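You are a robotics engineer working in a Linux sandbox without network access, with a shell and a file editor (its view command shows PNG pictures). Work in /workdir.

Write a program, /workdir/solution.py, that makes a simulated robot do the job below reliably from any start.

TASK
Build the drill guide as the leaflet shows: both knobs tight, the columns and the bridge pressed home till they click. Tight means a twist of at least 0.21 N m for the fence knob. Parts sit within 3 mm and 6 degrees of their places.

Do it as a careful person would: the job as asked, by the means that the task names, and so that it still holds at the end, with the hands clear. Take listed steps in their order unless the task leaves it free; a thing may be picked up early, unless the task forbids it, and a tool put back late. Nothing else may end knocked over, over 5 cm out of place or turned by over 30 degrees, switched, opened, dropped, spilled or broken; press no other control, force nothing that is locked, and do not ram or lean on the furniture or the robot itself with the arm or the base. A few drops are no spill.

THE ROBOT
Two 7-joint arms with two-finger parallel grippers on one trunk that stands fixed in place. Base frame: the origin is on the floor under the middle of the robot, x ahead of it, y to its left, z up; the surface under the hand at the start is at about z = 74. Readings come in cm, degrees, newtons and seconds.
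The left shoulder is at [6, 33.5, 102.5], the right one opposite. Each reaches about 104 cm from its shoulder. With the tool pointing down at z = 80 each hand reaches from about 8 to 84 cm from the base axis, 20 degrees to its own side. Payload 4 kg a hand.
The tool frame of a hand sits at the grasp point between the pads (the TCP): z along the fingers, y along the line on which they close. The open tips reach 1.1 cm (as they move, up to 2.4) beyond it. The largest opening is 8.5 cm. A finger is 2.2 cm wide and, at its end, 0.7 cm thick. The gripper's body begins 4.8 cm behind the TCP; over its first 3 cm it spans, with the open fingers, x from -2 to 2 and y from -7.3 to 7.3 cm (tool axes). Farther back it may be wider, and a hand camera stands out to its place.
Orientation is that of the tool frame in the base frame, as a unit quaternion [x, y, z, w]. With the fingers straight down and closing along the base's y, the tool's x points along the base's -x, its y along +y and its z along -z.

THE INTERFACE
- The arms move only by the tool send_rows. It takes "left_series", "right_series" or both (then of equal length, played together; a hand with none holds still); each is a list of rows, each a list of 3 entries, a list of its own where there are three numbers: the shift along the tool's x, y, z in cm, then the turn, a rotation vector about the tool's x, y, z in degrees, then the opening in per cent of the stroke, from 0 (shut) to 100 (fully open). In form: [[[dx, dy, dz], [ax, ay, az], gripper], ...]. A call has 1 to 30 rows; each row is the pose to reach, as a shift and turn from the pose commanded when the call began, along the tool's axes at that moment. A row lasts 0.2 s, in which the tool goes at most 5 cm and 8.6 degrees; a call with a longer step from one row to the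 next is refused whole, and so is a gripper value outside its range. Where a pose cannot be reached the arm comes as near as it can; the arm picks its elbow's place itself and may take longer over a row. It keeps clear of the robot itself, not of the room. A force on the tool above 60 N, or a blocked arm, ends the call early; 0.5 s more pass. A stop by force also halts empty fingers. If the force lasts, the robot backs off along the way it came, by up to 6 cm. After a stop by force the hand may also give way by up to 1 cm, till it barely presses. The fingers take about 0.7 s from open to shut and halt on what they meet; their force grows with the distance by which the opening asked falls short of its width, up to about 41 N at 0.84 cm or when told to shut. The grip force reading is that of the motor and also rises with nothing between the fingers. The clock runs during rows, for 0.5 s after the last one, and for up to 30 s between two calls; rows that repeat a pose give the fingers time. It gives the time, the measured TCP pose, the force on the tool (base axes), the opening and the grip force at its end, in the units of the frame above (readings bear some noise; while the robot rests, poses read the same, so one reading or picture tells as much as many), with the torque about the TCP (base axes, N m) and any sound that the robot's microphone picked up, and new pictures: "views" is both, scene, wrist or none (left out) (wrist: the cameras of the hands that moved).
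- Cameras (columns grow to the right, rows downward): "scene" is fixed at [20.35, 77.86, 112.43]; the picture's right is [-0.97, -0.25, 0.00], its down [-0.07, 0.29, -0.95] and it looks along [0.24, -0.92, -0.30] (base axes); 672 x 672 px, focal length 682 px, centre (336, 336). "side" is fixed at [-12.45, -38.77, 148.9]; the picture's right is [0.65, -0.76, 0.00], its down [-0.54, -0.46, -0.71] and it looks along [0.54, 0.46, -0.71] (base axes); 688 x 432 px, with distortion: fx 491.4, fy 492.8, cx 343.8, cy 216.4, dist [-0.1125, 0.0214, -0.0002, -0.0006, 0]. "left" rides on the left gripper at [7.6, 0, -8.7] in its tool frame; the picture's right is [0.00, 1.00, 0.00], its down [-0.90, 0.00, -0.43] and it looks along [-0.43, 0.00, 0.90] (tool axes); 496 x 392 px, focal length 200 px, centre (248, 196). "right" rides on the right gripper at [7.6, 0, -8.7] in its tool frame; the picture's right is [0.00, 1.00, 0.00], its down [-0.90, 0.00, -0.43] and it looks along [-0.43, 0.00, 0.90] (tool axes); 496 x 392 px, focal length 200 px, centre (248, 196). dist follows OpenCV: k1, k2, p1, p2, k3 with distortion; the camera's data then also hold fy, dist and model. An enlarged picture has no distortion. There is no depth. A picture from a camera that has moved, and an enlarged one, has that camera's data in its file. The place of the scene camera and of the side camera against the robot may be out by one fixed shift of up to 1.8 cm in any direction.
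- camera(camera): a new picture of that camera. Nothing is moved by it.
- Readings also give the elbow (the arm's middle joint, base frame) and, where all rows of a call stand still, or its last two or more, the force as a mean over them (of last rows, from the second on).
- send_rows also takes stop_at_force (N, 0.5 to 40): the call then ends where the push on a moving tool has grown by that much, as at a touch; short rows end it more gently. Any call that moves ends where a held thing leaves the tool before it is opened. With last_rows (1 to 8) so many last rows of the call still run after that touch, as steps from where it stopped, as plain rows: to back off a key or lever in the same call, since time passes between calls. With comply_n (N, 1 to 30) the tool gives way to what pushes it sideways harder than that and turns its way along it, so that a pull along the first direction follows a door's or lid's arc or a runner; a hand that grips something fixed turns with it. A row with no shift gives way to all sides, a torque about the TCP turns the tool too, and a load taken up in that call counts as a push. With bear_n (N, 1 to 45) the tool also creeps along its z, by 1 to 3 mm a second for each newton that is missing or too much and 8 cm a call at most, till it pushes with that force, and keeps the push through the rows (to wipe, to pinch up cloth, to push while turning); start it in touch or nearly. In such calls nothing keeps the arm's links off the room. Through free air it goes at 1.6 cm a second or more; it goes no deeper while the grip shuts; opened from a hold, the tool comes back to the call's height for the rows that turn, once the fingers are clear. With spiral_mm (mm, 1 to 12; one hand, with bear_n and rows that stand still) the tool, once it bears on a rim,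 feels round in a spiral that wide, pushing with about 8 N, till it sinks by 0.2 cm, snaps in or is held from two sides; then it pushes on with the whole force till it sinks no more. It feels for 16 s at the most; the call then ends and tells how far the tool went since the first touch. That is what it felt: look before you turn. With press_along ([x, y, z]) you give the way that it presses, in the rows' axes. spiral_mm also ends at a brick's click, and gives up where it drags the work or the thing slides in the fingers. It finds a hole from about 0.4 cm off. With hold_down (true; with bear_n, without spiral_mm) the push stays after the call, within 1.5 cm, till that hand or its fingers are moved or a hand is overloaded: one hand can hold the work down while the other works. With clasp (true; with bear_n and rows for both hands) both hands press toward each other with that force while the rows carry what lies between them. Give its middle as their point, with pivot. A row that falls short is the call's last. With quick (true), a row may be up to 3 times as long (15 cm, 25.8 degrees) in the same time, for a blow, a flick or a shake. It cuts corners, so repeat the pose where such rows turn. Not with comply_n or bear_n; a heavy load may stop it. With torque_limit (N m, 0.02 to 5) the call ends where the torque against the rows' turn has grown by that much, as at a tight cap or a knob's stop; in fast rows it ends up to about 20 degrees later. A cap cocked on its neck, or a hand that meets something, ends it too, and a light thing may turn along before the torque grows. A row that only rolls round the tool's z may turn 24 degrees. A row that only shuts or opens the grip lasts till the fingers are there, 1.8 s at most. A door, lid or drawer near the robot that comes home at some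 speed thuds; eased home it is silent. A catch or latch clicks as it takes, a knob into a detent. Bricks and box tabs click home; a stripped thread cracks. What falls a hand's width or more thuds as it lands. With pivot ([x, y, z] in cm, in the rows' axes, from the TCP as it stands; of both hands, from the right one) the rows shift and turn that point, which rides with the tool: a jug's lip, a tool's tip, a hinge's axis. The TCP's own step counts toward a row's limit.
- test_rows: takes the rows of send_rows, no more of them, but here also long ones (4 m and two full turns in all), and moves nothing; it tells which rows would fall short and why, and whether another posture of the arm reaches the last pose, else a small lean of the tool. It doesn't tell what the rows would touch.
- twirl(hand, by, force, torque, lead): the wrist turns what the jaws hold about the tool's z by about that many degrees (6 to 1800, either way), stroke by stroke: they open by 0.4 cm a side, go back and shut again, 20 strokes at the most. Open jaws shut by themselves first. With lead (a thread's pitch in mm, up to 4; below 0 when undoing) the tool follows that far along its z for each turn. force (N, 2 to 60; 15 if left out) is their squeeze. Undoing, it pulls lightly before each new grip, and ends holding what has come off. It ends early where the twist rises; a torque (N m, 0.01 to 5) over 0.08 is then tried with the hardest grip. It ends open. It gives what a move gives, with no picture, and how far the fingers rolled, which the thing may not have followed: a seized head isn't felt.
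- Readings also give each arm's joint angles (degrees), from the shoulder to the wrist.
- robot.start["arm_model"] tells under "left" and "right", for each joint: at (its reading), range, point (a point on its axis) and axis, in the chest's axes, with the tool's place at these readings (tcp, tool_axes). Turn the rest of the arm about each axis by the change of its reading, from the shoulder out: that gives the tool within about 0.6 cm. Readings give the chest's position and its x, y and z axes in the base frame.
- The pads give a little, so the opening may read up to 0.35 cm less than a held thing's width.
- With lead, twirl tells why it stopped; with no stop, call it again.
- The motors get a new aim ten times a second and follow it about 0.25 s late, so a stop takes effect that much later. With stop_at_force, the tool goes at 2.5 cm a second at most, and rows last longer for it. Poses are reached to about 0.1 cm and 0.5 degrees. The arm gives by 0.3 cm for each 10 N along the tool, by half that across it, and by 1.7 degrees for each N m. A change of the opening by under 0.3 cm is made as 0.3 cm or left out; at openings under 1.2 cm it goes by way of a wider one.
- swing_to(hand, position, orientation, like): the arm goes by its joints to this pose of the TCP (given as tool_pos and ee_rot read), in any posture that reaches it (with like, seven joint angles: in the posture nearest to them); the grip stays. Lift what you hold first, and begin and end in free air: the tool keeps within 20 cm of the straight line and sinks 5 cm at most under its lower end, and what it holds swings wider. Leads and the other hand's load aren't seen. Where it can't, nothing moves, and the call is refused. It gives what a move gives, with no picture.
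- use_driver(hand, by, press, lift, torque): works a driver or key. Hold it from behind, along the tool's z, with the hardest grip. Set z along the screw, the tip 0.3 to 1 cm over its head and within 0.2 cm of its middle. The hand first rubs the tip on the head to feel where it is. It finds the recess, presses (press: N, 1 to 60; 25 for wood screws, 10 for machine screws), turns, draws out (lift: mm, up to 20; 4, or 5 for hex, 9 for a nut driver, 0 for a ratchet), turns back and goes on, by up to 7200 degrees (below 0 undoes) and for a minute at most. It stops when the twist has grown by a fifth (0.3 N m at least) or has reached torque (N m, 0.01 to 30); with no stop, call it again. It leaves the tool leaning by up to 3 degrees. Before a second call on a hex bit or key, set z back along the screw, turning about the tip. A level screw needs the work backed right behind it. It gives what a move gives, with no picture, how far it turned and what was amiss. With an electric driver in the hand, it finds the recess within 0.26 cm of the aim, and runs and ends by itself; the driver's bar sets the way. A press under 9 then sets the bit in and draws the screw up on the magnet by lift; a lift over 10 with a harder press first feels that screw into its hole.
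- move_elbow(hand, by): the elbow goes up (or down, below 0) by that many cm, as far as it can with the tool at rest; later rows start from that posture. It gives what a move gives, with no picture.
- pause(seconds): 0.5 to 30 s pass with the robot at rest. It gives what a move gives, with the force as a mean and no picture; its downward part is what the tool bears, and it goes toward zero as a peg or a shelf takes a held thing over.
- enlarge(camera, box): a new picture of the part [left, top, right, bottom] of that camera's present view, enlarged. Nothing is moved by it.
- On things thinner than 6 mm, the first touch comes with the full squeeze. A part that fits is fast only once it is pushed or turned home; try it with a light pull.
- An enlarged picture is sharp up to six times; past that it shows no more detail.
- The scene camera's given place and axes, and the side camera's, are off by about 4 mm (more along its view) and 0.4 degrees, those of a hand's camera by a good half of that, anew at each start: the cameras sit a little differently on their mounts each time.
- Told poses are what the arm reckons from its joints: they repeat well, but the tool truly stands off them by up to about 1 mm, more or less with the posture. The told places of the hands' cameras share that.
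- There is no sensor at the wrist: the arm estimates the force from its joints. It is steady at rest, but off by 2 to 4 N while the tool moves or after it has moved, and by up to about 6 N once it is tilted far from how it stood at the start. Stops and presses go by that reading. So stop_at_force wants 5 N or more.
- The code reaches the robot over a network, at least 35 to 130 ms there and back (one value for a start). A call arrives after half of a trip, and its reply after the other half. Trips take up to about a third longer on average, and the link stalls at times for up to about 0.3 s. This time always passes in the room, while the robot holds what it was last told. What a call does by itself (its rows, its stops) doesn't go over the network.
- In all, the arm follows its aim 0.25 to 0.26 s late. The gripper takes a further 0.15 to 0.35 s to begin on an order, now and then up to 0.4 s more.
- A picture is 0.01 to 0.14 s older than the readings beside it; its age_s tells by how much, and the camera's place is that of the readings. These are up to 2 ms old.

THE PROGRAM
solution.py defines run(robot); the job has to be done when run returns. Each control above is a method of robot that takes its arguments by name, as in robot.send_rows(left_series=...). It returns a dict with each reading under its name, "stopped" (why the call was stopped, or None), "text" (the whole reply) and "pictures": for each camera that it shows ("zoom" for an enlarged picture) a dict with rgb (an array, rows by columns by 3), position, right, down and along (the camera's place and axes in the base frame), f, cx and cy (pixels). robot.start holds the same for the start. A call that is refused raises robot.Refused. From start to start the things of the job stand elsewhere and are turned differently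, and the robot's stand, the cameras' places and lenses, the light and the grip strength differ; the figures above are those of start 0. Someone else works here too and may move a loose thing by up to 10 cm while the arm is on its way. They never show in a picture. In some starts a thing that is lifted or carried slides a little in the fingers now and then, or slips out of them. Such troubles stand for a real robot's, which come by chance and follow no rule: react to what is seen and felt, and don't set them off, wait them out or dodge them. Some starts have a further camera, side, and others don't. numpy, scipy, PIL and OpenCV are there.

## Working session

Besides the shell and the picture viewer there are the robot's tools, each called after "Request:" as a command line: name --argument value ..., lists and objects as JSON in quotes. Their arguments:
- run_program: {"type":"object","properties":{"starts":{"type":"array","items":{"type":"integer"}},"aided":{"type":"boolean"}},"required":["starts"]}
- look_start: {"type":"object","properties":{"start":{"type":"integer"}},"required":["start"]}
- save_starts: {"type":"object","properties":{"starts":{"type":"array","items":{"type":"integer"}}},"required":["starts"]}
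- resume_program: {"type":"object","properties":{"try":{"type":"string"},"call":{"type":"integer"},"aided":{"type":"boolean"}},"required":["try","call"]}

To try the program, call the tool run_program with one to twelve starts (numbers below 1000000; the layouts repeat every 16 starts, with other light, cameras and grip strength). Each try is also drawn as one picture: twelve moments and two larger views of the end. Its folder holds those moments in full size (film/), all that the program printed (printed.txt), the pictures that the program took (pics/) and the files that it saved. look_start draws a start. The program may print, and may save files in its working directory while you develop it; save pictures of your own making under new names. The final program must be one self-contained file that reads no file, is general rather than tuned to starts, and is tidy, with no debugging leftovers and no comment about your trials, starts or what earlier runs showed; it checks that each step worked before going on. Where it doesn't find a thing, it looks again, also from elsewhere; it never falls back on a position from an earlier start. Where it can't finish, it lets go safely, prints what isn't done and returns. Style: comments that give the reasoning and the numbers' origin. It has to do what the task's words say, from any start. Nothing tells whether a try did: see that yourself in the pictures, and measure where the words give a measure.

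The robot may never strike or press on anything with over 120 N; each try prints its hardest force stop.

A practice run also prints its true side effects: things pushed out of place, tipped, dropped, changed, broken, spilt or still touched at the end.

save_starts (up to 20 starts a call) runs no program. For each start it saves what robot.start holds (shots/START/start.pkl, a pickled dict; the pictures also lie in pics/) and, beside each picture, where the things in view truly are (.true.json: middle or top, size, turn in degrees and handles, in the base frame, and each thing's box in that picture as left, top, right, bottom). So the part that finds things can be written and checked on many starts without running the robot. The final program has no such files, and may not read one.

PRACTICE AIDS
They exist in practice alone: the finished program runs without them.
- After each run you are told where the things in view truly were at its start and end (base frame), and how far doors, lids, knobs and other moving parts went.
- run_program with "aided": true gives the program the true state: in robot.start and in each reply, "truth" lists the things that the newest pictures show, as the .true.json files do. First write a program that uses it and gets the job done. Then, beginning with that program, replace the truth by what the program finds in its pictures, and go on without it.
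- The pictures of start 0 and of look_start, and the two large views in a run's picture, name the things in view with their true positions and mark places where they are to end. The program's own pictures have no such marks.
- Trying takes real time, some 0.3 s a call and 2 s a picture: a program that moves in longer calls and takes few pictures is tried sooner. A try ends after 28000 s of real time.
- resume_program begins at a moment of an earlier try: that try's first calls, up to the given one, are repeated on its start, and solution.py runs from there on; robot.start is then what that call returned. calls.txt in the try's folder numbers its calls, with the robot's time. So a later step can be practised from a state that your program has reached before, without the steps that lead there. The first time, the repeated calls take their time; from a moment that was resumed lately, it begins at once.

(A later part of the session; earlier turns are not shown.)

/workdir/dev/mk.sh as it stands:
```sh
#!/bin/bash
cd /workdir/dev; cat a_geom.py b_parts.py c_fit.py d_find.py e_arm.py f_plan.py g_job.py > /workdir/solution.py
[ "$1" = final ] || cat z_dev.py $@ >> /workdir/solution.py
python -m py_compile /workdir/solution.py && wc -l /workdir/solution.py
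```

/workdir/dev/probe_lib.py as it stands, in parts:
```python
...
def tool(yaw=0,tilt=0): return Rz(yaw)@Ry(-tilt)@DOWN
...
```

```bash
cd /workdir/dev; cat f_plan.py; ./mk.sh
```

```text
# ---------------------------------------------------------------------------
# Planning: how to take a part, where to look from, which way to go
# ---------------------------------------------------------------------------

class Space:
    """The bench as height maps, widened sideways by several margins."""

    def __init__(self, bench, without=()):
        self.grid, self.bench, self.heights = bench.grid, bench, bench.heights(without)
        self.maps = {}

    def lift(self, tools, points, margin):
        """How far each tool pose must rise for the points that ride on it to clear the bench."""
        if margin not in self.maps:
            self.maps[margin] = cv2.dilate(self.heights, disc_kernel(margin / self.grid.step)).ravel()
        lifts = [np.zeros(0)]
        for first in range(0, len(tools), 500):
            at = apply(tools[first:first + 500], points)
            lifts.append((self.maps[margin][self.grid.cells(at)] - at[..., 2]).max(-1))
        return np.concatenate(lifts)

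    def shortfall(self, tools, width, gap, care=1.0):
        """How far each pose lies too low for the gripper. The pictures place things to about 1 mm."""
        return np.maximum(self.lift(tools, finger_points(width, gap), 0.15 * care) + 0.12 * care,
                          self.lift(tools, BODY_POINTS, 0.6 * care) + 0.5 * care)

    def crowding(self, tools, width, gap):
        """A cost for poses that clear their neighbours only narrowly."""
        return (0.6 * (self.lift(tools, finger_points(width, gap), 0.6) > -0.1)
                + 0.6 * (self.lift(tools, BODY_POINTS, 2.0) > -1))

    def headroom(self, tools, hand):
        """The rise after which a hand and its load may travel: low, since a load may slip, but well clear."""
        points = np.vstack([finger_points(0.0, STROKE / 2), BODY_POINTS])
        if hand.held:
            points = np.vstack([points, apply(hand.held.T, lattice(hand.held.kind.shape.solids, 1.0))])
        lowest = apply(tools, points)[..., 2].min(-1)
        # The springs, 6 tall, are the tallest of the small things that might stand where they weren't seen.
        return np.maximum(self.lift(tools, points, 2.0) + 1.5, self.bench.floor.max() + 7.0 - lowest)


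def route(space, hand, goal):
    """Poses to the goal: up as far as needed, across, and down. Also gives the number of those that rise."""
    level = np.array([hand.aim] + hand.turning_leg(hand.aim, goal))
    z = level[:, 2, 3] + np.maximum(space.headroom(level, hand), 0)
    z = ndimage.maximum_filter1d(z, 3)
    level[:, 2, 3] = np.minimum(np.maximum.accumulate(z), np.maximum.accumulate(z[::-1])[::-1])
    poses = leg(hand.aim, level[0]) if level[0, 2, 3] > hand.aim[2, 3] + 0.05 else []
    rising = len(poses)
    for a, b in zip(level, list(level[1:]) + [goal]):
        poses += leg(a, b, step=4.5, turn=8.3) if not near(a, b, 0.01, 0.1) else []
    return poses or [goal], rising


def lookouts(space, hand, target, radius, count, others):
    """Poses from which the hand's camera sees a place from different sides, in a handy order."""
    nearest = max(17.0, 2.2 * radius)
    # The fingers hide what lies more than 33 degrees inward from the tool's axis.
    inward = max(33 - np.degrees(np.arcsin(radius / nearest)), 8)
    tools, ways = [], []
    for azimuth, lean in itertools.product(range(0, 360, 20), (4, 18)):
        way = rot_z(azimuth) @ rot([0, inward + lean, 0]) @ UP
        R = rot_z(azimuth) @ rot([0, lean, 0]) @ rot_z(180) @ DOWN
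        farther = pose(target + np.outer(nearest + np.arange(0, 18, 2), way) - R @ CAMERA[:3, 3], R)
        tools += list(farther[space.headroom(farther, hand) <= 0][:1])
        ways += [way] * (len(tools) - len(ways))
    tools, ways = np.reshape(tools, (-1, 4, 4)), np.array(ways)
    eyes, chosen = (tools @ CAMERA)[:, :3, 3], []
    marks = around(target + 0.3 * UP, 0.3 * radius)[[0, 1, 2, 3, 4]]
    hidden = [np.any([shape.hides(apply(inv(T), marks), apply(inv(T), eye), 0.2, 0.5) for shape, T in others], 0).mean()
              if others else 0 for eye in eyes]
    cost = np.where(hand.leeway(tools) > 3, 0.04 * norm(eyes - target) + 3 * np.array(hidden) + ways[:, 2], np.inf)
    roll, now = hand.joints(tools, 15)[3], hand.read("joint angles")[6]
    for _ in range(count if np.isfinite(cost).any() else 0):
        best = (cost + abs(roll - now) / 250).argmin()
        chosen.append(tools[best])
        cost, now = cost + 3 * ramp(norm(ways - ways[best]), 1.0, 0.2), roll[best]
    return chosen


class Grasps:
    """All the ways to hold a kind of part: the tool's pose in the part's frame, the width, and a cost."""

    def __init__(self, kind, shift):
        """shift: the share of a step by which the table's angles are moved, to make further tables."""
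        self.kind, rows = kind, []
        depths, sides = (0.05, 0.22, 0.38, 0.6, 0.9, 1.4, 2.0), (0, -0.45, 0.45, -0.8, 0.8, -1.1, 1.1)
        ways = itertools.product(enumerate(kind.grips), np.arange(-172.5, 181, 7.5) + 7.5 * shift[0], depths, sides)
        for style, ((rank, (centre, width, band, azimuths)), slant, depth, side) in enumerate(ways):
            # The line along which a pad meets the part, and the length of it that lies well on the pad.
            R, tip = rot([0, slant, 0]) @ DOWN, tip_of(width)
            held = np.array([side, 0, tip - depth])
            x, _, z = (held + np.outer(np.linspace(-0.5, 0.5, 21) * band, R[2])).T
            contact = band * np.mean((abs(x) < 1.05) & (z < tip - 0.1) & (z > tip - 3.6))
            if contact > 0.44:
                cost = 1.5 * (1 - min(contact, 2.5) / min(band, 2.5)) + 0.8 * abs(side) + 0.5 * rank
                turns = rot_z(np.array(azimuths) - 90.0 + 15 * shift[1] * (azimuths is ANY_WAY)) @ R
                rows += [(tool, width, cost, style) for tool in pose(centre - turns @ held, turns)]
        self.tools, self.widths, self.costs, self.styles = (np.array(column) for column in zip(*rows))
        self.checked = {}

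    def fits(self, index):
        """Whether the gripper clears the part itself, also as it comes and goes."""
        if index not in self.checked:
            points = np.vstack([finger_points(self.widths[index] + 0.3, 0.75), BODY_POINTS])
            points = apply(self.tools[index], np.vstack([points - back * UP for back in (0, 1, 2.5)]))
            points = points[norm(points - self.kind.shape.centre) < self.kind.shape.reach + 0.2]
            self.checked[index] = not len(points) or self.kind.shape.distance(points, False).min() > 0.08
        return self.checked[index]


grasps_of = functools.lru_cache(None)(Grasps)

# A hand takes a part by a grasp, its pads opened `gap` on each side, and lets it go `drop` above a goal.
Plan = collections.namedtuple("Plan", "cost hand grasp width gap goal drop", defaults=(None, 0.0))
NO_WAY = Plan(np.inf, None, None, 0, 0)
RELEASE_GAP = 0.4
SQUEEZES = (0.8, 1.0, 0.0), (0.35, 1.0, 0.7), (0.3, 0.5, 2.0), (0.25, 0.0, 3.5)  # gap, share of the margins, cost


def awkwardness(hand, tools):
    """A cost for leaning and for joints near their ends, at a pose and above it; endless out of reach."""
    lean = 180 - tilt_of(tools)
    spare = np.minimum(hand.leeway(tools), hand.leeway(shifted(tools, 12 * UP)))
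    across = ramp(-hand.side * tools[..., 1, 3], 10, 30)
    return np.where((spare > 0) & (lean < 63), lean / 60 + (lean / 45) ** 2 + ramp(spare, 10, 0) + 2 * across, np.inf)


def ways_to_take(space, kind, T, hands, shift=(0, 0)):
    """Yields the grasps by which a hand can take the part where it lies, roughly best first.

    hands: (hand, extra cost). Clearance is slow to check, so it is checked in batches as they are wanted.
    """
    grasps = grasps_of(kind, shift)
    tools = T @ grasps.tools
    index = np.flatnonzero((tilt_of(tools) > 117) & (abs(tools[:, 2, 1]) < 0.45))  # downward, the pads near level
    costs = np.array([grasps.costs[index] + awkwardness(hand, tools[index]) + extra for hand, extra in hands])
    order = np.argsort(costs, axis=None)[:np.isfinite(costs).sum()]
    given = set()
    for first in range(0, len(order), 240):
        which, place = np.unravel_index(order[first:first + 240], costs.shape)
        left, plans = np.ones(len(place), bool), []
        for (gap, care, extra), width in itertools.product(SQUEEZES, np.unique(grasps.widths)):
            fit = np.flatnonzero(left & (grasps.widths[index[place]] == width))
            for back in (0, 3):
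                fit = fit[space.shortfall(tools[index[place[fit]]] @ pose(-back * UP), width, gap, care) <= 0]
            left[fit] = False
            total = costs[which[fit], place[fit]] + extra + space.crowding(tools[index[place[fit]]], width, gap)
            plans += [(cost, h, i, gap) for cost, h, i in zip(total, which[fit], index[place[fit]])]
        for cost, h, i, gap in sorted(plans):
            # Round a round part, grasps that differ only in their way to close serve a goal alike.
            key = h, grasps.styles[i] if kind.round else i
            if key not in given and grasps.fits(i):
                given.add(key)
                yield Plan(cost, hands[h][0], grasps.tools[i], grasps.widths[i], gap)


def way_to_bring(space, takes, goals, may_drop):
    """The best of the takes together with the best of the goals that its grasp allows, or None."""
    best = None
    for plan in takes:
        bound = np.inf if best is None else best.cost
        if plan.cost > bound + 0.5:
            break
        tools = goals @ plan.grasp
        costs = plan.cost + awkwardness(plan.hand, tools)
        index = np.argsort(costs)[:min(48, (costs < bound).sum())]
        drop = np.zeros(len(index))
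        for back in (0, 3):
            drop = np.maximum(drop, space.shortfall(tools[index] @ pose(-back * UP), plan.width, RELEASE_GAP))
            index, drop = index[drop <= may_drop], drop[drop <= may_drop]
        crowding = space.crowding(shifted(tools[index], np.outer(drop, UP)), plan.width, RELEASE_GAP)
        costs = costs[index] + crowding + 0.15 * np.sqrt(drop)
        if len(index) and costs.min() < bound:
            best = plan._replace(cost=costs.min(), goal=goals[index[costs.argmin()]], drop=drop[costs.argmin()])
    return best


def variants(kind, T):
    """The poses that are as good as T: a round part may be spun, a reversible one turned over."""
    poses = T @ pose(R=rot_z(np.arange(0, 360, 15.0))) if kind.round else T[None]
    return np.vstack([poses, poses @ pose(kind.height * UP, rot([180, 0, 0]))]) if kind.reversible else poses


def free_spots(space, radius, count):
    """The most open places on the board."""
    board = space.bench.floor.max()
    free = (abs(space.heights - board) < 0.05).astype(np.uint8)
    room, points, spots = cv2.distanceTransform(free, cv2.DIST_L2, 5) * space.grid.step, space.grid.points(), []
    while len(spots) < count and room.max() > radius:
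        spots.append(points.reshape(-1, 3)[room.argmax()])
        room[norm(points - spots[-1]) < 5] = 0
    return np.reshape(spots, (-1, 3)) + board * UP


def plan_for(bench, part, goal, may_drop, hands):
    """The best plan to bring a part to its goal, and whether it gets there.

    One grasp can turn a part by some 100 degrees at the most, and a cramped place may allow only a poor
    one. Then the plan is to lay it down in the open, in the way that makes the next grasp easy.
    """
    kind, space = part.kind, Space(bench, [part])
    goals, skin = variants(kind, goal), kind.shape.skin()[0]
    takes = ways_to_take(space, kind, part.T, hands)
    if next(ways_to_take(space, kind, part.T, hands), NO_WAY).cost > 4:  # cramped: every degree counts
        finer = itertools.product((0, 1 / 3, 2 / 3), (0, 0.25, 0.5, 0.75))
        takes = iter(sorted((plan for shift in finer for plan in ways_to_take(space, kind, part.T, hands, shift)),
                            key=lambda plan: plan.cost))

    def again():
        nonlocal takes
        takes, copy = itertools.tee(takes)
        return copy

    direct = way_to_bring(space, again(), goals, may_drop)
    if direct and direct.cost < 6.5:
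        return direct, True
    choices = [(direct.cost + 2, direct, True)] if direct else []
    for rest in kind.rests[:1 if kind is CARRIAGE else None]:
        if tilt_of(rest) > tilt_of(part.T) + 25 or 0 < tilt_of(rest) < 70:
            continue
        lying = pose(-rest @ kind.middle * [1, 1, 0] - (skin @ rest[2]).min() * UP, rest)
        for spot in free_spots(space, 2.5, 3):
            poses = pose(spot, rot_z(np.arange(0, 360, 15.0))) @ lying
            poses = poses[space.lift(poses, skin[::4], 0.6) < 0.05]
            if kind.round and abs(rest[2, 2]) < 0.5:
                poses = np.reshape([variants(kind, T) for T in poses], (-1, 4, 4))
            plan = way_to_bring(space, again(), poses, 0.15)
            if plan:
                then = way_to_bring(space, ways_to_take(space, kind, plan.goal, hands), goals, may_drop)
                choices.append((plan.cost + (then.cost if then else 20 + tilt_of(rest) / 10), plan, False))
    if not choices:
        raise Trouble(f"the {kind.name} lies where the fingers can't get at it")
    return min(choices, key=lambda c: c[0])[1:]
2079 /workdir/solution.py
```

Request:
run_program --starts '[26,29,30]' --aided true

```text
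start 26: the program ran to its end; ended at 984 s after 555 calls; force stops 0; side effects: none; picture: runs/018_start26/film.png
truly, at the start (base frame, cm): drill bush middle [26.3, 31.1, 76.3], turned -150.0 degrees; edge fence middle [27.6, 7.0, 76.5], turned -90.0 degrees; spring seat middle [50.9, 21.3, 75.7], turned -81.0 degrees; return spring middle [39.9, 32.5, 78.2], turned 36.0 degrees; spring seat middle [35.4, 21.9, 75.7], turned -135.0 degrees; return spring middle [44.2, 29.0, 78.2], turned -175.0 degrees; guide carriage middle [49.1, -13.0, 81.0], turned -90.0 degrees; depth stop middle [32.3, -19.8, 78.2], turned 100.0 degrees; stop ring middle [36.8, 26.9, 75.8], turned 37.0 degrees; fence knob middle [22.8, -2.5, 76.2], turned 164.0 degrees; guide column middle [51.5, 32.0, 83.5], turned 90.0 degrees; fence knob middle [29.6, -5.1, 76.2], turned 0.0 degrees; guide column middle [51.5, 25.5, 83.5], turned 90.0 degrees; top bridge middle [38.8, -13.0, 76.0], turned -90.0 degrees; blue work t-shirt middle [44.9, 50.6, 79.0], its own corners (two of the hem, then the upper outer ends) [[40.6, 40.8, 74.6], [42.5, 44.0, 74.5], [48.9, 41.0, 77.4], [47.4, 41.0, 74.8]], the middle of its top edge [47.0, 56.5, 82.2], 12% lying open; guide base middle [42.5, 7.0, 77.1], turned -90.0 degrees
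truly, at the end (base frame, cm): drill bush middle [44.6, 6.8, 76.4], turned -97.0 degrees; edge fence middle [38.3, 6.9, 76.5], turned -92.0 degrees; spring seat middle [44.4, 1.2, 79.5], turned -140.0 degrees; return spring middle [44.7, 12.1, 83.0], turned 122.0 degrees; spring seat middle [44.7, 12.2, 79.5], turned -29.0 degrees; return spring middle [44.5, 1.3, 83.0], turned -176.0 degrees; guide carriage middle [43.7, 6.8, 86.3], turned -91.0 degrees; depth stop middle [41.8, 9.3, 87.5], turned 56.0 degrees; stop ring middle [44.4, 1.2, 89.6], turned 128.0 degrees; fence knob middle [38.8, 10.3, 78.6], turned 18.0 degrees; guide column middle [44.7, 12.2, 84.7], turned -56.0 degrees; fence knob middle [38.7, 3.3, 78.6], turned 70.0 degrees; guide column middle [44.4, 1.2, 84.7], turned -46.0 degrees; top bridge middle [46.0, 6.7, 92.7], turned -91.0 degrees; earplug box middle [37.5, -31.5, 79.1], turned -98.0 degrees; folded blue work t-shirt middle [40.4, -39.9, 76.9], turned -89.0 degrees
The drill guide is built.

start 29: the program ran to its end; ended at 907 s after 483 calls; force stops 0; side effects: none; picture: runs/018_start29/film.png
truly, at the start (base frame, cm): drill bush middle [54.5, 11.4, 76.3], turned -71.0 degrees; edge fence middle [37.6, -3.0, 76.5], turned -90.0 degrees; spring seat middle [57.4, 17.6, 75.7], turned 30.0 degrees; return spring middle [53.5, 22.0, 78.2], turned -90.0 degrees; spring seat middle [63.5, -1.6, 75.7], turned 154.0 degrees; return spring middle [49.5, 15.9, 78.2], turned 175.0 degrees; guide carriage middle [63.8, -15.0, 80.6], turned -99.0 degrees; depth stop middle [42.9, -22.1, 78.2], turned -12.0 degrees; stop ring middle [41.5, 23.0, 75.8], turned 92.0 degrees; fence knob middle [34.0, -21.8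, 76.2], turned 91.0 degrees; guide column middle [61.5, 22.0, 83.5], turned 90.0 degrees; fence knob middle [34.7, -12.7, 76.2], turned -114.0 degrees; guide column middle [61.5, 15.5, 83.5], turned 90.0 degrees; top bridge middle [48.8, -23.0, 76.0], turned -90.0 degrees; guide base middle [52.5, -3.0, 77.1], turned -90.0 degrees; guide parts board middle [49.0, -3.0, 78.0], turned -90.0 degrees
truly, at the end (base frame, cm): drill bush middle [53.9, -3.8, 76.4], turned -32.0 degrees; edge fence middle [47.7, -2.9, 76.5], turned -99.0 degrees; spring seat middle [54.7, 1.6, 79.5], turned -81.0 degrees; return spring middle [54.7, 1.7, 83.0], turned -168.0 degrees; spring seat middle [53.1, -9.2, 79.5], turned 84.0 degrees; return spring middle [53.1, -9.3, 83.0], turned 53.0 degrees; guide carriage middle [53.0, -3.6, 86.3], turned -98.0 degrees; depth stop middle [51.5, -0.9, 87.5], turned -98.0 degrees; stop ring middle [53.1, -9.2, 89.6], turned -104.0 degrees; fence knob middle [48.7, 0.5, 78.6], turned 122.0 degrees; guide column middle [54.8, 1.7, 84.7], turned -59.0 degrees; fence knob middle [47.7, -6.4, 78.6], turned -101.0 degrees; guide column middle [53.1, -9.2, 84.7], turned -80.0 degrees; top bridge middle [55.4, -4.0, 92.7], turned -98.0 degrees; earplug box middle [47.5, -41.5, 79.1], turned -98.0 degrees; blue work t-shirt middle [54.9, 40.7, 79.0], its own corners (two of the hem, then the upper outer ends) [[50.6, 30.8, 74.6], [52.4, 34.0, 74.5], [58.9, 31.0, 77.4], [57.4, 31.0, 74.8]], the middle of its top edge [57.0, 46.6, 82.2], 12% lying open
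The drill guide is built.

start 30: the program ran to its end; ended at 969 s after 502 calls; force stops 0; side effects: none; picture: runs/018_start30/film.png
truly, at the start (base frame, cm): drill bush middle [46.4, 20.9, 76.3], turned -38.0 degrees; edge fence middle [32.6, 7.0, 76.5], turned -90.0 degrees; spring seat middle [35.9, 16.8, 75.7], turned -139.0 degrees; return spring middle [46.8, 30.9, 78.2], turned -67.0 degrees; spring seat middle [57.2, 9.0, 75.7], turned 177.0 degrees; return spring middle [50.7, 29.4, 78.2], turned -156.0 degrees; guide carriage middle [56.3, -10.7, 80.6], turned 163.0 degrees; depth stop middle [28.9, -9.4, 78.2], turned -149.0 degrees; stop ring middle [29.5, 32.9, 75.8], turned 167.0 degrees; fence knob middle [33.6, -3.3, 76.2], turned 104.0 degrees; guide column middle [56.5, 32.0, 83.5], turned 90.0 degrees; fence knob middle [33.5, -14.8, 76.2], turned -158.0 degrees; guide column middle [56.5, 25.5, 83.5], turned 90.0 degrees; top bridge middle [43.8, -13.0, 76.0], turned -90.0 degrees; blue work t-shirt middle [49.9, 50.6, 79.0], its own corners (two of the hem, then the upper outer ends) [[45.6, 40.8, 74.6], [47.5, 44.0, 74.5], [53.9, 41.0, 77.4], [52.4, 41.0, 74.8]], the middle of its top edge [52.0, 56.5, 82.2], 12% lying open; chalk reel middle [54.5, -31.6, 79.4], turned -78.0 degrees
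truly, at the end (base frame, cm): drill bush middle [49.0, 6.3, 76.4], turned 163.0 degrees; edge fence middle [42.7, 6.4, 76.5], turned -91.0 degrees; spring seat middle [49.0, 11.8, 79.5], turned 79.0 degrees; return spring middle [49.0, 11.8, 83.0], turned -17.0 degrees; spring seat middle [48.8, 0.8, 79.5], turned -173.0 degrees; return spring middle [48.8, 0.8, 83.0], turned 42.0 degrees; guide carriage middle [48.1, 6.3, 86.3], turned -91.0 degrees; depth stop middle [46.1, 8.9, 87.5], turned 6.0 degrees; stop ring middle [48.8, 0.8, 89.6], turned 77.0 degrees; fence knob middle [43.1, 3.0, 78.6], turned -75.0 degrees; guide column middle [49.1, 11.8, 84.7], turned -48.0 degrees; fence knob middle [43.2, 10.0, 78.6], turned 53.0 degrees; guide column middle [48.8, 0.8, 84.7], turned -67.0 degrees; top bridge middle [50.4, 6.3, 92.7], turned -91.0 degrees; earplug box middle [42.5, -31.5, 79.1], turned -98.0 degrees; folded blue work t-shirt middle [45.4, -39.9, 76.9], turned -89.0 degrees
The drill guide is built.
```

View /workdir/runs/018_start29/film.png

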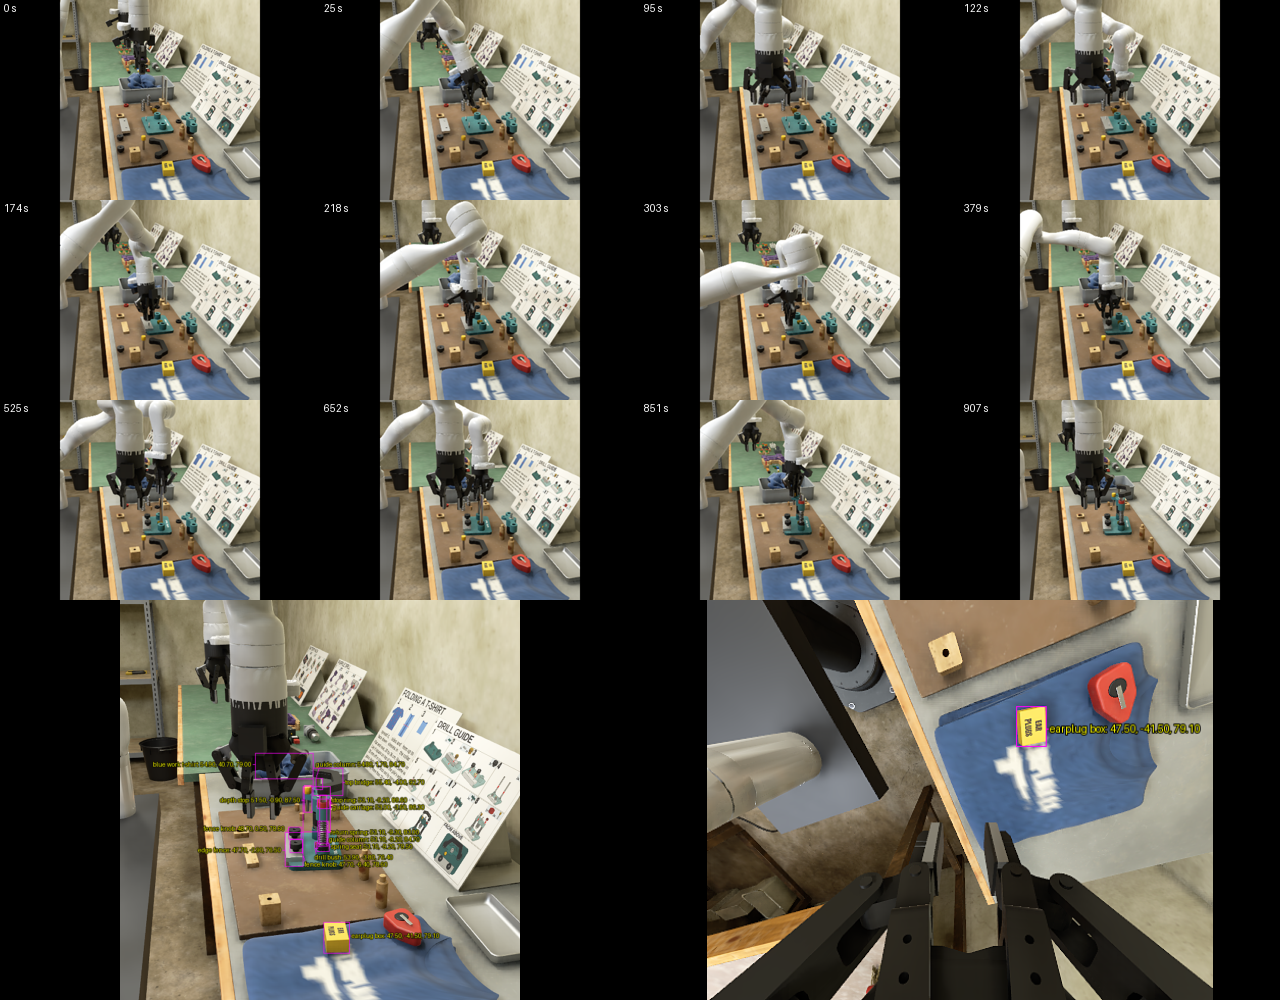

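```bash
cd /workdir/runs; cat > /workdir/dev/lg.sh <<'EOF'
#!/bin/bash
# lg.sh run [from to]: compact log
f=/workdir/runs/$1/dev.txt
sed -E 's/!! (left|right) joints allow a turn about the tool.s z of: \[[-0-9., ]*\] ?\|?//; s/\(left hand\)//; s/\(right hand\)//; s/the force on the tool changed by as much as was asked.*/TOUCH/; s/; the commanded pose now lies.*//; s/stop_at_force/saf/; s/ +/ /g' $f | awk -v a=${2:-0} -v b=${3:-99999} '($1+0>=a && $1+0<=b)'
EOF
chmod +x /workdir/dev/lg.sh; /workdir/dev/lg.sh 018_start29 81 200 | cut -c1-210
```

```text
 82 157.1 . r 17 [-17.08 -8.35 10.41] F [-0.6, 0.7, 0.5] Mz 0.21 w 8.52 0.0 [26, 36, -22, 100, 19, 64, 1] 
 83 161.3 inspect knob [-17.85 -9.72 1.25] tilt 0 yaw 2 score 0.68 ERR [-0.07 0.02 -0.09] tilt 0/0 from [-17.83 -9.68 1.28] 0.62 
 83 161.3 plan_for right True cost 0.3 gap 0.80 drop 0.0 lean 7 7 held [ 0.03 -0. 1.65] goal [-4.23 -3.49 3. ] 0 
 84 161.3 . r 4 [-17.64 -9.27 5.9 ] F [-1.3, 0.2, 0.6] Mz 0.16 w 4.37 0.2 [22, 34, -22, 114, 22, 42, 1] 
 85 165.4 scored take 1 0.53 shift [ 0. -0.03 -0. ] turn 0.1 ERR [-0.07 -0.01 -0.09] tilt 0/0
 85 165.4 fit take 3 shift [ 0.01 -0. 0.02] turn [ 0.09 -0.02 -0.01] support 0.63 ERR [-0.06 0.02 -0.07] tilt 0/0
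 86 165.4 . r 2 [-17.58 -9.24 5.81] F [-0.1, 0.7, 0.7] Mz 0.09 w 4.37 0.0 [22, 34, -22, 114, 22, 42, 1] 
 87 166.6 . r 8 {'saf': 6.0} [-17.76 -9.62 2.8 ] F [-0.4, 0.5, 1.1] Mz 0.21 w 4.37 0.2 [23, 38, -19, 116, 24, 37, 0] 
 88 168.8 . r 1 [-17.79 -9.63 2.79] F [-0.7, 0.7, 1.4] Mz 0.22 w 2.81 34.7 [23, 38, -19, 116, 24, 37, 0] 
 89 170.0 . r 2 [-17.81 -9.65 4.83] F [-0.5, 0.6, 0.3] Mz -0.02 w 2.81 35.3 [22, 35, -21, 115, 23, 40, 1] 
 90 171.0 . r 12 [-4.3 -3.46 7.7 ] F [-1.6, 0.3, -0.2] Mz 0.21 w 2.81 34.8 [16, 45, -34, 91, 38, 57, 53] 
 92 174.1 fit measure_hold 2 shift [ 0.06 -0.03 0.01] turn [ 0.01 0.14 -0.01] support 0.54 ERR [-0.02 0.02 -0.17] tilt 0/1
 92 174.1 fit measure_hold 2 shift [ 0. -0.03 0.1 ] turn [ 0.02 -0.03 -0.01] support 0.57 ERR [ 0.02 -0.04 -0.26] tilt 0/1
 92 174.1 fit measure_guide 2 shift [-0.08 -0.03 -0. ] turn [ 0. -0. -0.06] support 0.68 base [-0.01 -0.03 -0. ] -0.1
 93 174.1 . r 2 [-4.3 -3.56 6.97] F [-2.8, -0.3, 0.6] Mz 0.21 w 2.81 35.1 [16, 46, -34, 92, 39, 56, 52] 
 94 175.6 . r 7 {'saf': 6.0} [-4.31 -3.51 5.89] F [0.1, 1.1, 0.1] Mz 0.07 w 2.81 35.1 [17, 46, -33, 92, 39, 55, 51] 
 95 177.6 . r 1 {'saf': 6.0} [-4.3 -3.51 5.77] F [-0.8, 0.9, -0.3] Mz 0.07 w 2.81 34.8 [17, 46, -33, 92, 40, 54, 51] stopped in row 1 : TOUCH
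 96 178.8 . r 1 [-4.31 -3.61 5.79] F [-1.2, 0.7, 0.2] Mz 0.05 w 3.64 0.0 [17, 46, -33, 92, 40, 54, 51] 
 97 179.8 . r 2 [-4.51 -3.12 8.76] F [-0.8, -0.5, -0.1] Mz 0.08 w 3.64 0.0 [16, 44, -34, 90, 37, 58, 53] 
 98 180.8 . r 4 [-3.16 -5.43 13.6 ] F [-0.7, -0.1, 0.9] Mz 0.06 w 3.64 0.0 [21, 41, -32, 87, 40, 68, 53] 
 99 182.4 fit measure_guide 1 shift [ 0.01 -0.03 -0. ] turn [0. 0. 0.] support 0.58 base [ 0. -0.06 -0. ] -0.1
 99 182.4 scored sits 1 0.60 shift [ 0.03 -0.06 -0.16] turn 1.6 ERR [ 0. -0.07 -0.21] tilt 2/0
 99 182.4 sits knob True 
 99 182.4 >> tighten knob
 100 182.4 . r 11 [-4.34 -3.6 8.55] F [-0.6, 1.2, 0.6] Mz 0.08 w 3.64 0.0 [2, 50, -52, 91, 44, 61, 117] 
 101 185.5 . r 8 {'saf': 6.0} [-4.33 -3.57 5.54] F [-1.2, -0.5, -0.3] Mz 0.01 w 3.64 0.0 [3, 53, -51, 92, 47, 58, 114] 
 102 187.7 . r 1 [-4.37 -3.56 5.54] F [-1.4, 0.6, -0.1] Mz 0.09 w 2.83 34.6 [3, 53, -51, 92, 47, 58, 114] 
 103 189.0 . r 2 [-4.37 -3.55 5.53] F [-3.3, -1.1, 7.6] Mz 0.07 w 2.83 35.0 [3, 53, -51, 92, 47, 58, 114] 
 104 190.0 . r 12 {'torque_limit': 0.28} [-4.28 -3.64 5.45] F [-3.1, -0.7, 7.8] Mz 0.1 w 2.83 35.3 [68, 57, 66, 96, -57, 66, -70] 
 105 195.5 . r 1 [-4.28 -3.63 5.45] F [-1.1, 0.4, -0.2] Mz 0.1 w 2.83 34.7 [68, 57, 66, 95, -57, 66, -70] 
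 106 197.1 . r 1 [-4.31 -3.57 5.57] F [-0.9, -0.5, -0.3] Mz 0.03 w 3.6 0.0 [68, 58, 66, 95, -57, 67, -71] 
 107 199.0 . r 12 [-4.33 -3.59 5.56] F [-0.5, -1.2, 0.5] Mz 0.22 w 3.6 0.1 [-2, 61, -66, 92, 60, 68, 106] 
 108 203.3 . r 1 [-4.36 -3.53 5.57] F [-0.2, 0.3, 0.7] Mz 0.15 w 2.83 34.8 [-2, 61, -66, 92, 60, 68, 106] 
 109 204.8 . r 2 [-4.36 -3.53 5.57] F [-0.9, 0.4, 7.9] Mz 0.15 w 2.83 34.7 [-2, 61, -66, 92, 60, 67, 106] 
 110 205.8 . r 12 {'torque_limit': 0.28} [-4.31 -3.6 5.47] F [-3.3, -1.0, 7.6] Mz 0.13 w 2.83 34.9 [67, 56, 63, 95, -55, 64, -72] 
 111 209.9 . r 1 [-4.32 -3.6 5.48] F [-1.0, -0.2, 0.0] Mz 0.09 w 2.83 35.2 [67, 56, 63, 95, -55, 64, -72] 
 112 210.8 . r 1 [-4.31 -3.56 5.6 ] F [-0.7, 0.0, 0.2] Mz 0.06 w 3.6 0.1 [67, 56, 63, 95, -54, 65, -73] 
 113 212.2 . r 12 [-4.29 -3.63 5.55] F [-0.4, 0.1, -0.2] Mz 0.13 w 3.6 0.0 [-1, 59, -63, 92, 57, 65, 108] 
 114 216.5 . r 1 [-4.36 -3.59 5.55] F [-0.7, 0.8, 0.2] Mz 0.16 w 2.83 34.7 [-1, 59, -63, 92, 57, 65, 107] 
 115 217.7 . r 2 [-4.36 -3.59 5.55] F [-2.4, -1.4, 8.0] Mz 0.17 w 2.83 34.3 [-1, 59, -63, 92, 57, 65, 107] 
 116 218.7 . r 12 {'torque_limit': 0.28} [-4.31 -3.62 5.46] F [-2.9, 0.6, 8.7] Mz 0.16 w 2.83 35.4 [66, 55, 62, 96, -54, 63, -72] 
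 117 222.9 . r 1 [-4.31 -3.62 5.46] F [0.2, 1.5, -1.4] Mz 0.17 w 2.83 35.0 [66, 55, 62, 96, -54, 63, -72] 
 118 224.5 . r 1 [-4.34 -3.62 5.56] F [-1.8, 0.2, 0.2] Mz 0.01 w 3.64 0.0 [66, 55, 62, 95, -54, 64, -73] 
 119 226.7 . r 12 [-4.27 -3.59 5.65] F [-2.1, -0.6, -0.6] Mz 0.08 w 3.64 0.0 [2, 54, -53, 92, 49, 59, 113] 
 120 231.0 . r 1 [-4.29 -3.54 5.61] F [-2.5, 0.2, -0.6] Mz 0.07 w 2.83 34.9 [2, 54, -53, 92, 49, 59, 113] 
 121 232.4 . r 2 [-4.29 -3.54 5.61] F [-3.2, 0.2, 7.0] Mz 0.05 w 2.83 34.6 [2, 54, -53, 92, 49, 59, 113] 
 122 233.4 . r 12 {'torque_limit': 0.28} [-4.32 -3.52 5.48] F [-3.0, 0.2, 7.4] Mz 0.09 w 2.81 34.8 [63, 51, 54, 95, -48, 59, -77] 
 123 238.9 . r 1 [-4.32 -3.54 5.49] F [0.2, 1.9, -0.1] Mz 0.06 w 2.81 34.9 [63, 51, 54, 95, -48, 59, -77] 
 124 239.7 . r 1 [-4.33 -3.57 5.53] F [-0.4, -1.4, -0.1] Mz 0.1 w 3.67 0.0 [63, 52, 54, 95, -47, 59, -78] 
 125 240.9 . r 12 [-4.3 -3.55 5.59] F [-1.3, 0.9, 0.0] Mz 0.09 w 3.67 0.1 [1, 55, -55, 92, 50, 60, 112] 
 126 245.3 . r 1 [-4.33 -3.58 5.59] F [-0.8, -0.3, 1.4] Mz 0.09 w 2.88 34.2 [1, 55, -55, 92, 50, 60, 112] 
 127 246.7 . r 2 [-4.33 -3.58 5.59] F [-2.5, -1.7, 8.7] Mz 0.09 w 2.88 34.3 [1, 55, -55, 92, 50, 60, 112] 
 128 247.7 . r 12 {'torque_limit': 0.28} [-4.35 -3.59 5.5 ] F [-2.3, -2.5, 6.8] Mz 0.19 w 2.88 34.4 [68, 58, 67, 96, -58, 67, -70] 
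 129 251.9 . r 1 [-4.35 -3.58 5.5 ] F [-0.3, -1.6, -0.9] Mz 0.19 w 2.88 34.8 [68, 58, 67, 95, -58, 67, -70] 
 130 252.7 . r 1 [-4.34 -3.57 5.5 ] F [-0.3, -0.2, -0.6] Mz 0.2 w 3.64 0.0 [68, 58, 67, 95, -57, 68, -70] 
 131 254.4 . r 12 [-4.25 -3.61 5.64] F [-1.5, -0.1, 0.4] Mz 0.16 w 3.64 0.0 [-1, 59, -62, 92, 57, 65, 108] 
 132 258.6 . r 1 [-4.37 -3.58 5.6 ] F [-0.2, 0.5, 0.3] Mz 0.17 w 2.81 34.7 [-1, 59, -62, 92, 57, 64, 108] 
 133 259.8 . r 2 [-4.38 -3.58 5.6 ] F [-2.0, -1.1, 7.9] Mz 0.16 w 2.81 34.7 [0, 59, -62, 92, 57, 64, 108] 
 134 260.8 . r 12 {'torque_limit': 0.28} [-4.35 -3.59 5.51] F [-3.4, -2.1, 6.8] Mz 0.24 w 2.81 34.7 [67, 57, 66, 96, -57, 66, -70] 
 135 265.1 . r 1 [-4.35 -3.58 5.51] F [-2.0, -0.7, 0.3] Mz 0.18 w 2.81 34.9 [68, 57, 66, 96, -57, 66, -70] 
 136 265.9 . r 1 [-4.35 -3.58 5.51] F [-0.8, 0.3, -0.6] Mz 0.13 w 3.64 0.1 [68, 57, 66, 95, -57, 66, -71] 
 137 267.1 . r 12 [-4.32 -3.59 5.51] F [-2.2, 0.2, 0.5] Mz 0.12 w 3.64 0.3 [-2, 62, -67, 92, 61, 69, 105] 
 138 271.3 . r 1 [-4.32 -3.56 5.59] F [-1.8, 1.1, 0.1] Mz 0.22 w 2.88 34.8 [-2, 62, -67, 92, 61, 69, 105] 
 139 272.6 . r 2 [-4.32 -3.56 5.59] F [-3.3, -1.1, 7.7] Mz 0.19 w 2.88 35.6 [-2, 62, -67, 92, 61, 69, 105] 
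 140 273.8 . r 27 {'torque_limit': 0.28} [-4.32 -3.55 5.49] F [-4.1, -2.6, 7.9] Mz 0.1 w 2.88 34.7 [29, 41, -4, 93, 4, 44, -120] 
 141 279.8 . r 1 [-4.32 -3.55 5.49] F [-0.5, 1.5, 0.2] Mz 0.12 w 2.88 34.6 [29, 41, -4, 93, 4, 44, -120] 
 142 280.6 . r 1 [-4.33 -3.59 5.58] F [-0.5, 0.1, -0.2] Mz 0.06 w 3.64 0.0 [29, 41, -4, 93, 4, 44, -120] 
 143 281.9 . r 12 [-4.29 -3.56 5.56] F [-1.2, 0.3, 0.2] Mz 0.19 w 3.64 0.0 [-4, 71, -80, 92, 71, 80, 101] 
 144 286.6 . r 1 [-4.27 -3.61 5.53] F [-1.2, -0.8, 0.4] Mz 0.16 w 2.76 34.7 [-4, 71, -79, 92, 71, 80, 101] 
 145 287.8 . r 2 [-4.27 -3.61 5.53] F [-0.8, -2.4, 7.9] Mz 0.16 w 2.76 35.2 [-4, 71, -79, 92, 71, 80, 101] 
 146 288.8 . r 27 {'torque_limit': 0.28} [-4.35 -3.57 5.43] F [-3.3, -2.9, 6.9] Mz 0.19 w 2.76 35.3 [13, 45, -29, 93, 28, 48, -139] 
 147 294.8 . r 1 [-4.35 -3.55 5.45] F [-1.6, -0.2, 1.3] Mz 0.17 w 2.76 34.9 [14, 45, -29, 93, 27, 48, -140] 
 148 296.4 . r 1 [-4.38 -3.59 5.51] F [-1.7, 0.0, 1.2] Mz 0.11 w 3.64 0.0 [14, 45, -29, 93, 27, 48, -139] 
 149 298.4 . r 12 [-4.42 -3.63 5.54] F [-1.3, 1.4, -0.5] Mz 0.21 w 3.64 0.1 [-5, 72, -81, 92, 72, 80, 100] 
 150 303.3 . r 1 [-4.33 -3.59 5.56] F [-1.5, 1.1, -0.1] Mz 0.18 w 2.88 34.6 [-5, 72, -81, 92, 71, 80, 100] 
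 151 304.7 . r 2 [-4.33 -3.59 5.56] F [-2.7, -0.4, 7.4] Mz 0.18 w 2.88 34.8 [-5, 72, -81, 92, 71, 80, 100] 
 152 305.7 . r 27 {'torque_limit': 0.28} [-4.21 -3.73 5.5 ] F [-0.9, -1.6, 0.8] Mz 0.12 w 2.88 34.5 [-4, 69, -77, 92, 69, 77, 66] stopped in row 5 : the torque grew by the amount asked; the commanded pose is no
 153 307.3 . r 1 [-4.37 -3.35 5.47] F [-1.0, -0.3, 5.6] Mz 0.22 w 2.88 35.0 [-4, 69, -76, 92, 69, 76, 63] 
 154 308.4 . r 1 [-4.39 -3.34 5.43] F [0.2, -0.5, 4.5] Mz 0.28 w 2.83 35.2 [-4, 68, -76, 92, 68, 75, 59] 
 155 309.2 . r 1 [-4.41 -3.32 5.39] F [-0.2, -0.3, 5.0] Mz 0.16 w 2.81 34.9 [-4, 68, -75, 92, 68, 75, 55] 
 156 310.0 . r 1 [-4.36 -3.4 5.49] F [-1.1, -0.3, -2.2] Mz -0.07 w 2.81 35.1 [-4, 68, -75, 92, 67, 75, 56] 
 157 311.6 . r 1 [-4.37 -3.44 5.57] F [-0.3, 0.2, -0.3] Mz 0.18 w 3.67 0.0 [-4, 67, -75, 92, 67, 75, 55] 
 158 313.7 . r 3 [-4.41 -3.39 5.55] F [-1.8, 0.2, 0.0] Mz 0.17 w 3.67 0.1 [-5, 73, -82, 92, 73, 82, 100] 
 159 315.2 . r 1 [-4.42 -3.41 5.56] F [-1.6, 1.4, 0.2] Mz 0.28 w 2.88 34.5 [-5, 73, -82, 92, 73, 82, 100] 
 160 316.4 . r 2 [-4.42 -3.41 5.55] F [-2.7, -0.6, 7.2] Mz 0.19 w 2.88 34.4 [-5, 73, -82, 92, 73, 82, 99] 
 161 317.4 . r 27 {'torque_limit': 0.28} [-4.33 -3.49 5.42] F [-0.1, -0.4, -0.3] Mz 0.01 w 2.76 34.5 [-4, 71, -80, 92, 71, 80, 80] stopped in row 3 : the torque grew by the amount asked; the commanded pose is n
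 162 318.8 . r 1 [-4.38 -3.36 5.43] F [-1.3, 0.0, 4.7] Mz 0.33 w 2.76 34.7 [-4, 71, -79, 92, 71, 79, 77] 
 163 319.6 . r 1 [-4.33 -3.34 5.42] F [-3.3, 1.3, 5.1] Mz 0.38 w 2.76 35.2 [-4, 70, -79, 92, 71, 79, 74] 
 164 320.4 . r 1 [-4.32 -3.3 5.42] F [-3.5, -0.5, 7.3] Mz 0.41 w 2.76 35.3 [-4, 70, -79, 92, 71, 79, 69] 
 165 321.2 . r 1 [-4.35 -3.49 5.41] F [-3.5, 0.2, -4.6] Mz 0.19 w 2.76 34.6 [-4, 70, -79, 92, 71, 79, 69] 
 166 322.8 . r 1 [-4.27 -3.48 5.61] F [-2.0, -0.3, 0.1] Mz -0.02 w 3.64 0.0 [-4, 70, -79, 92, 70, 79, 69] 
 167 324.7 . r 2 [-4.35 -3.5 8.58] F [-1.3, 0.1, 0.1] Mz 0.11 w 3.64 0.1 [-4, 67, -80, 91, 67, 81, 70] 
 168 325.8 . r 5 [-2.56 -4.93 12.99] F [-1.7, -0.1, 1.0] Mz 0.15 w 3.64 0.1 [2, 58, -74, 93, 72, 86, 50] 
 169 327.6 fit measure_guide 1 shift [ 0.18 -0.32 -0. ] turn [ 0. 0. -5.27] support 0.56 base [ 0.18 -0.39 -0. ] -5.4
 169 327.6 scored sits 1 0.60 shift [ 0.03 -0.03 -0.17] turn 0.5 ERR [-0.02 -0.05 -0.22] tilt 0/0
 169 327.6 sits knob True 
 169 327.6 >> do knob
 170 327.6 . r 9 [-19.68 -17.79 10.52] F [-1.3, 0.8, 0.0] Mz 0.12 w 3.64 0.1 [-10, 48, -83, 134, 68, 74, 23] 
 172 330.4 . r 17 [-17.03 -18.25 10.53] F [-0.7, -0.1, 0.8] Mz 0.12 w 3.64 0.0 [-17, 46, -61, 108, 35, 69, -40] 
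 173 334.6 inspect knob [-18.54 -18.8 1.25] tilt 0 yaw -1 score 0.64 ERR [-0.06 0.04 -0.09] tilt 0/0 from [-18.55 -18.78 1.28] 0.62 
 173 334.6 plan_for right True cost 0.3 gap 0.80 drop 0.0 lean 7 7 held [0.03 0. 1.65] goal [-3.77 3.5 3. ] 0 
 174 334.6 . r 4 [-18.03 -18.44 6.01] F [-0.8, 0.3, -1.2] Mz 0.14 w 4.44 0.1 [-17, 44, -60, 122, 49, 52, -45] 
 175 338.4 scored take 1 0.61 shift [ 0.02 -0.01 -0.01] turn 0.0 ERR [-0.04 0.03 -0.1 ] tilt 0/0
 175 338.4 fit take 3 shift [0.02 0. 0. ] turn [ 0.07 0.01 -0. ] support 0.63 ERR [-0.04 0.04 -0.09] tilt 0/0
 176 338.4 . r 2 [-17.97 -18.48 5.87] F [-0.9, -0.2, -0.3] Mz 0.09 w 4.44 0.1 [-17, 45, -59, 122, 49, 52, -45] 
 177 339.5 . r 8 {'saf': 6.0} [-18.25 -18.62 2.87] F [-1.3, -0.4, 1.3] Mz 0.11 w 4.44 0.1 [-15, 48, -55, 124, 54, 48, -49] 
 178 341.7 . r 1 [-18.25 -18.65 2.89] F [-1.3, -0.4, 1.3] Mz 0.11 w 2.88 34.8 [-15, 48, -55, 124, 54, 48, -49] 
 179 343.5 . r 2 [-18.35 -18.67 4.92] F [0.9, 0.0, 0.0] Mz 0.12 w 2.83 35.0 [-16, 45, -58, 123, 50, 50, -46] 
 180 344.5 . r 13 [-3.92 3.93 8. ] F [-0.7, 0.3, -0.1] Mz 0.17 w 2.83 34.4 [13, 64, -66, 76, 61, 82, 19] 
 182 347.7 fit measure_hold 2 shift [ 0.05 -0.05 0.01] turn [-0.05 -0.04 0.01] support 0.54 ERR [-0.05 -0. -0.19] tilt 0/1
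 182 347.7 fit measure_hold 2 shift [-0.01 -0.04 0.09] turn [-0.08 -0.17 0.02] support 0.56 ERR [-0.03 -0.06 -0.27] tilt 0/1
 182 347.7 fit measure_guide 2 shift [-0. -0.02 -0. ] turn [-0. -0. -0.19] support 0.59 base [ 0.18 -0.41 -0. ] -5.6
 183 347.7 . r 2 [-3.83 3.83 7.23] F [0.0, -0.8, 0.6] Mz 0.21 w 2.83 34.8 [13, 65, -65, 76, 61, 81, 19] 
 184 349.3 . r 7 {'saf': 6.0} [-3.73 3.84 6.56] F [0.4, -0.6, 1.8] Mz 0.1 w 2.83 35.1 [13, 65, -65, 76, 61, 81, 19] stopped in row 7 : TOUCH
 185 351.6 . r 2 [-3.81 3.82 7.99] F [-1.0, 0.2, -0.8] Mz 0.1 w 2.83 35.0 [13, 64, -65, 76, 60, 82, 19] 
 187 352.6 fit measure_hold 2 shift [-0.01 -0.01 0. ] turn [ 0.01 0.07 -0.01] support 0.55 ERR [-0.04 -0.12 -0.1 ] tilt 0/1
 187 352.6 fit measure_hold 2 shift [-0.03 -0.01 0.03] turn [ 0.01 0.05 -0. ] support 0.56 ERR [-0.04 -0.14 -0.13] tilt 0/1
 187 352.6 fit measure_guide 2 shift [ 0.01 -0.05 0. ] turn [-0. 0. -0.04] support 0.58 base [ 0.19 -0.46 -0. ] -5.6
 188 352.6 . r 2 [-3.85 3.71 7.1 ] F [-1.2, -0.2, 0.1] Mz 0.17 w 2.83 34.8 [13, 64, -65, 76, 61, 81, 18] 
 189 354.1 . r 7 {'saf': 6.0} [-3.8 3.75 6.18] F [0.4, 0.2, -0.3] Mz 0.1 w 2.83 35.2 [13, 65, -64, 77, 61, 80, 18] 
 190 356.1 . r 1 {'saf': 6.0} [-3.77 3.72 5.89] F [0.0, 0.1, -0.3] Mz 0.11 w 2.83 34.9 [13, 65, -64, 77, 61, 79, 18] 
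 191 357.0 . r 1 [-3.79 3.74 5.79] F [-0.8, 0.4, -0.4] Mz 0.07 w 3.72 0.1 [13, 65, -64, 77, 61, 79, 18] 
 192 358.2 . r 2 [-3.88 4.13 8.83] F [-2.3, 0.6, -0.3] Mz 0.3 w 3.72 0.0 [13, 63, -66, 75, 60, 83, 19] 
 193 359.2 . r 5 [-4.25 1.16 13.53] F [-2.0, 0.5, -0.7] Mz 0.31 w 3.72 0.1 [18, 60, -60, 65, 52, 96, 7] 
 194 361.1 fit measure_guide 1 shift [-0.03 0.08 -0. ] turn [-0. 0. 0.25] support 0.52 base [ 0.16 -0.38 -0. ] -5.4
 194 361.1 scored sits 1 0.41 shift [-0.01 -0.03 -0.09] turn 0.2 ERR [-0.03 -0.08 -0.14] tilt 0/0
 194 361.1 sits knob True 
 194 361.1 >> tighten knob
 195 361.1 . r 16 [-3.89 3.53 8.48] F [-0.9, -0.4, -0.4] Mz 0.26 w 3.72 0.0 [5, 71, -82, 81, 70, 85, 105] 
 196 365.2 . r 0 {'hand': 'right', 'by': 25} [-3.9 3.54 8.51] F [-2.2, -0.9, 0.2] Mz 0.08 w 3.72 0.1 [32, 44, -10, 82, 9, 54, 144] !! right hand out of reach, approached as far as the arm can: row 1
 197 368.4 . r 2 [-3.9 3.52 8.47] F [-2.0, -0.8, 0.3] Mz 0.08 w 3.72 0.0 [32, 44, -10, 82, 9, 54, 144] 
 198 369.4 . r 8 {'saf': 6.0} [-3.83 3.51 5.49] F [-1.8, 0.4, 0.0] Mz 0.25 w 3.72 0.0 [32, 46, -9, 83, 8, 50, 145] 
 199 371.6 . r 1 [-3.84 3.49 5.47] F [-2.3, -0.1, 0.1] Mz 0.18 w 2.83 34.4 [32, 46, -9, 84, 8, 49, 145] 
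 200 373.0 . r 2 [-3.84 3.49 5.47] F [-4.2, -1.7, 7.0] Mz 0.2 w 2.83 34.6 [32, 46, -9, 84, 8, 49, 145] 
```

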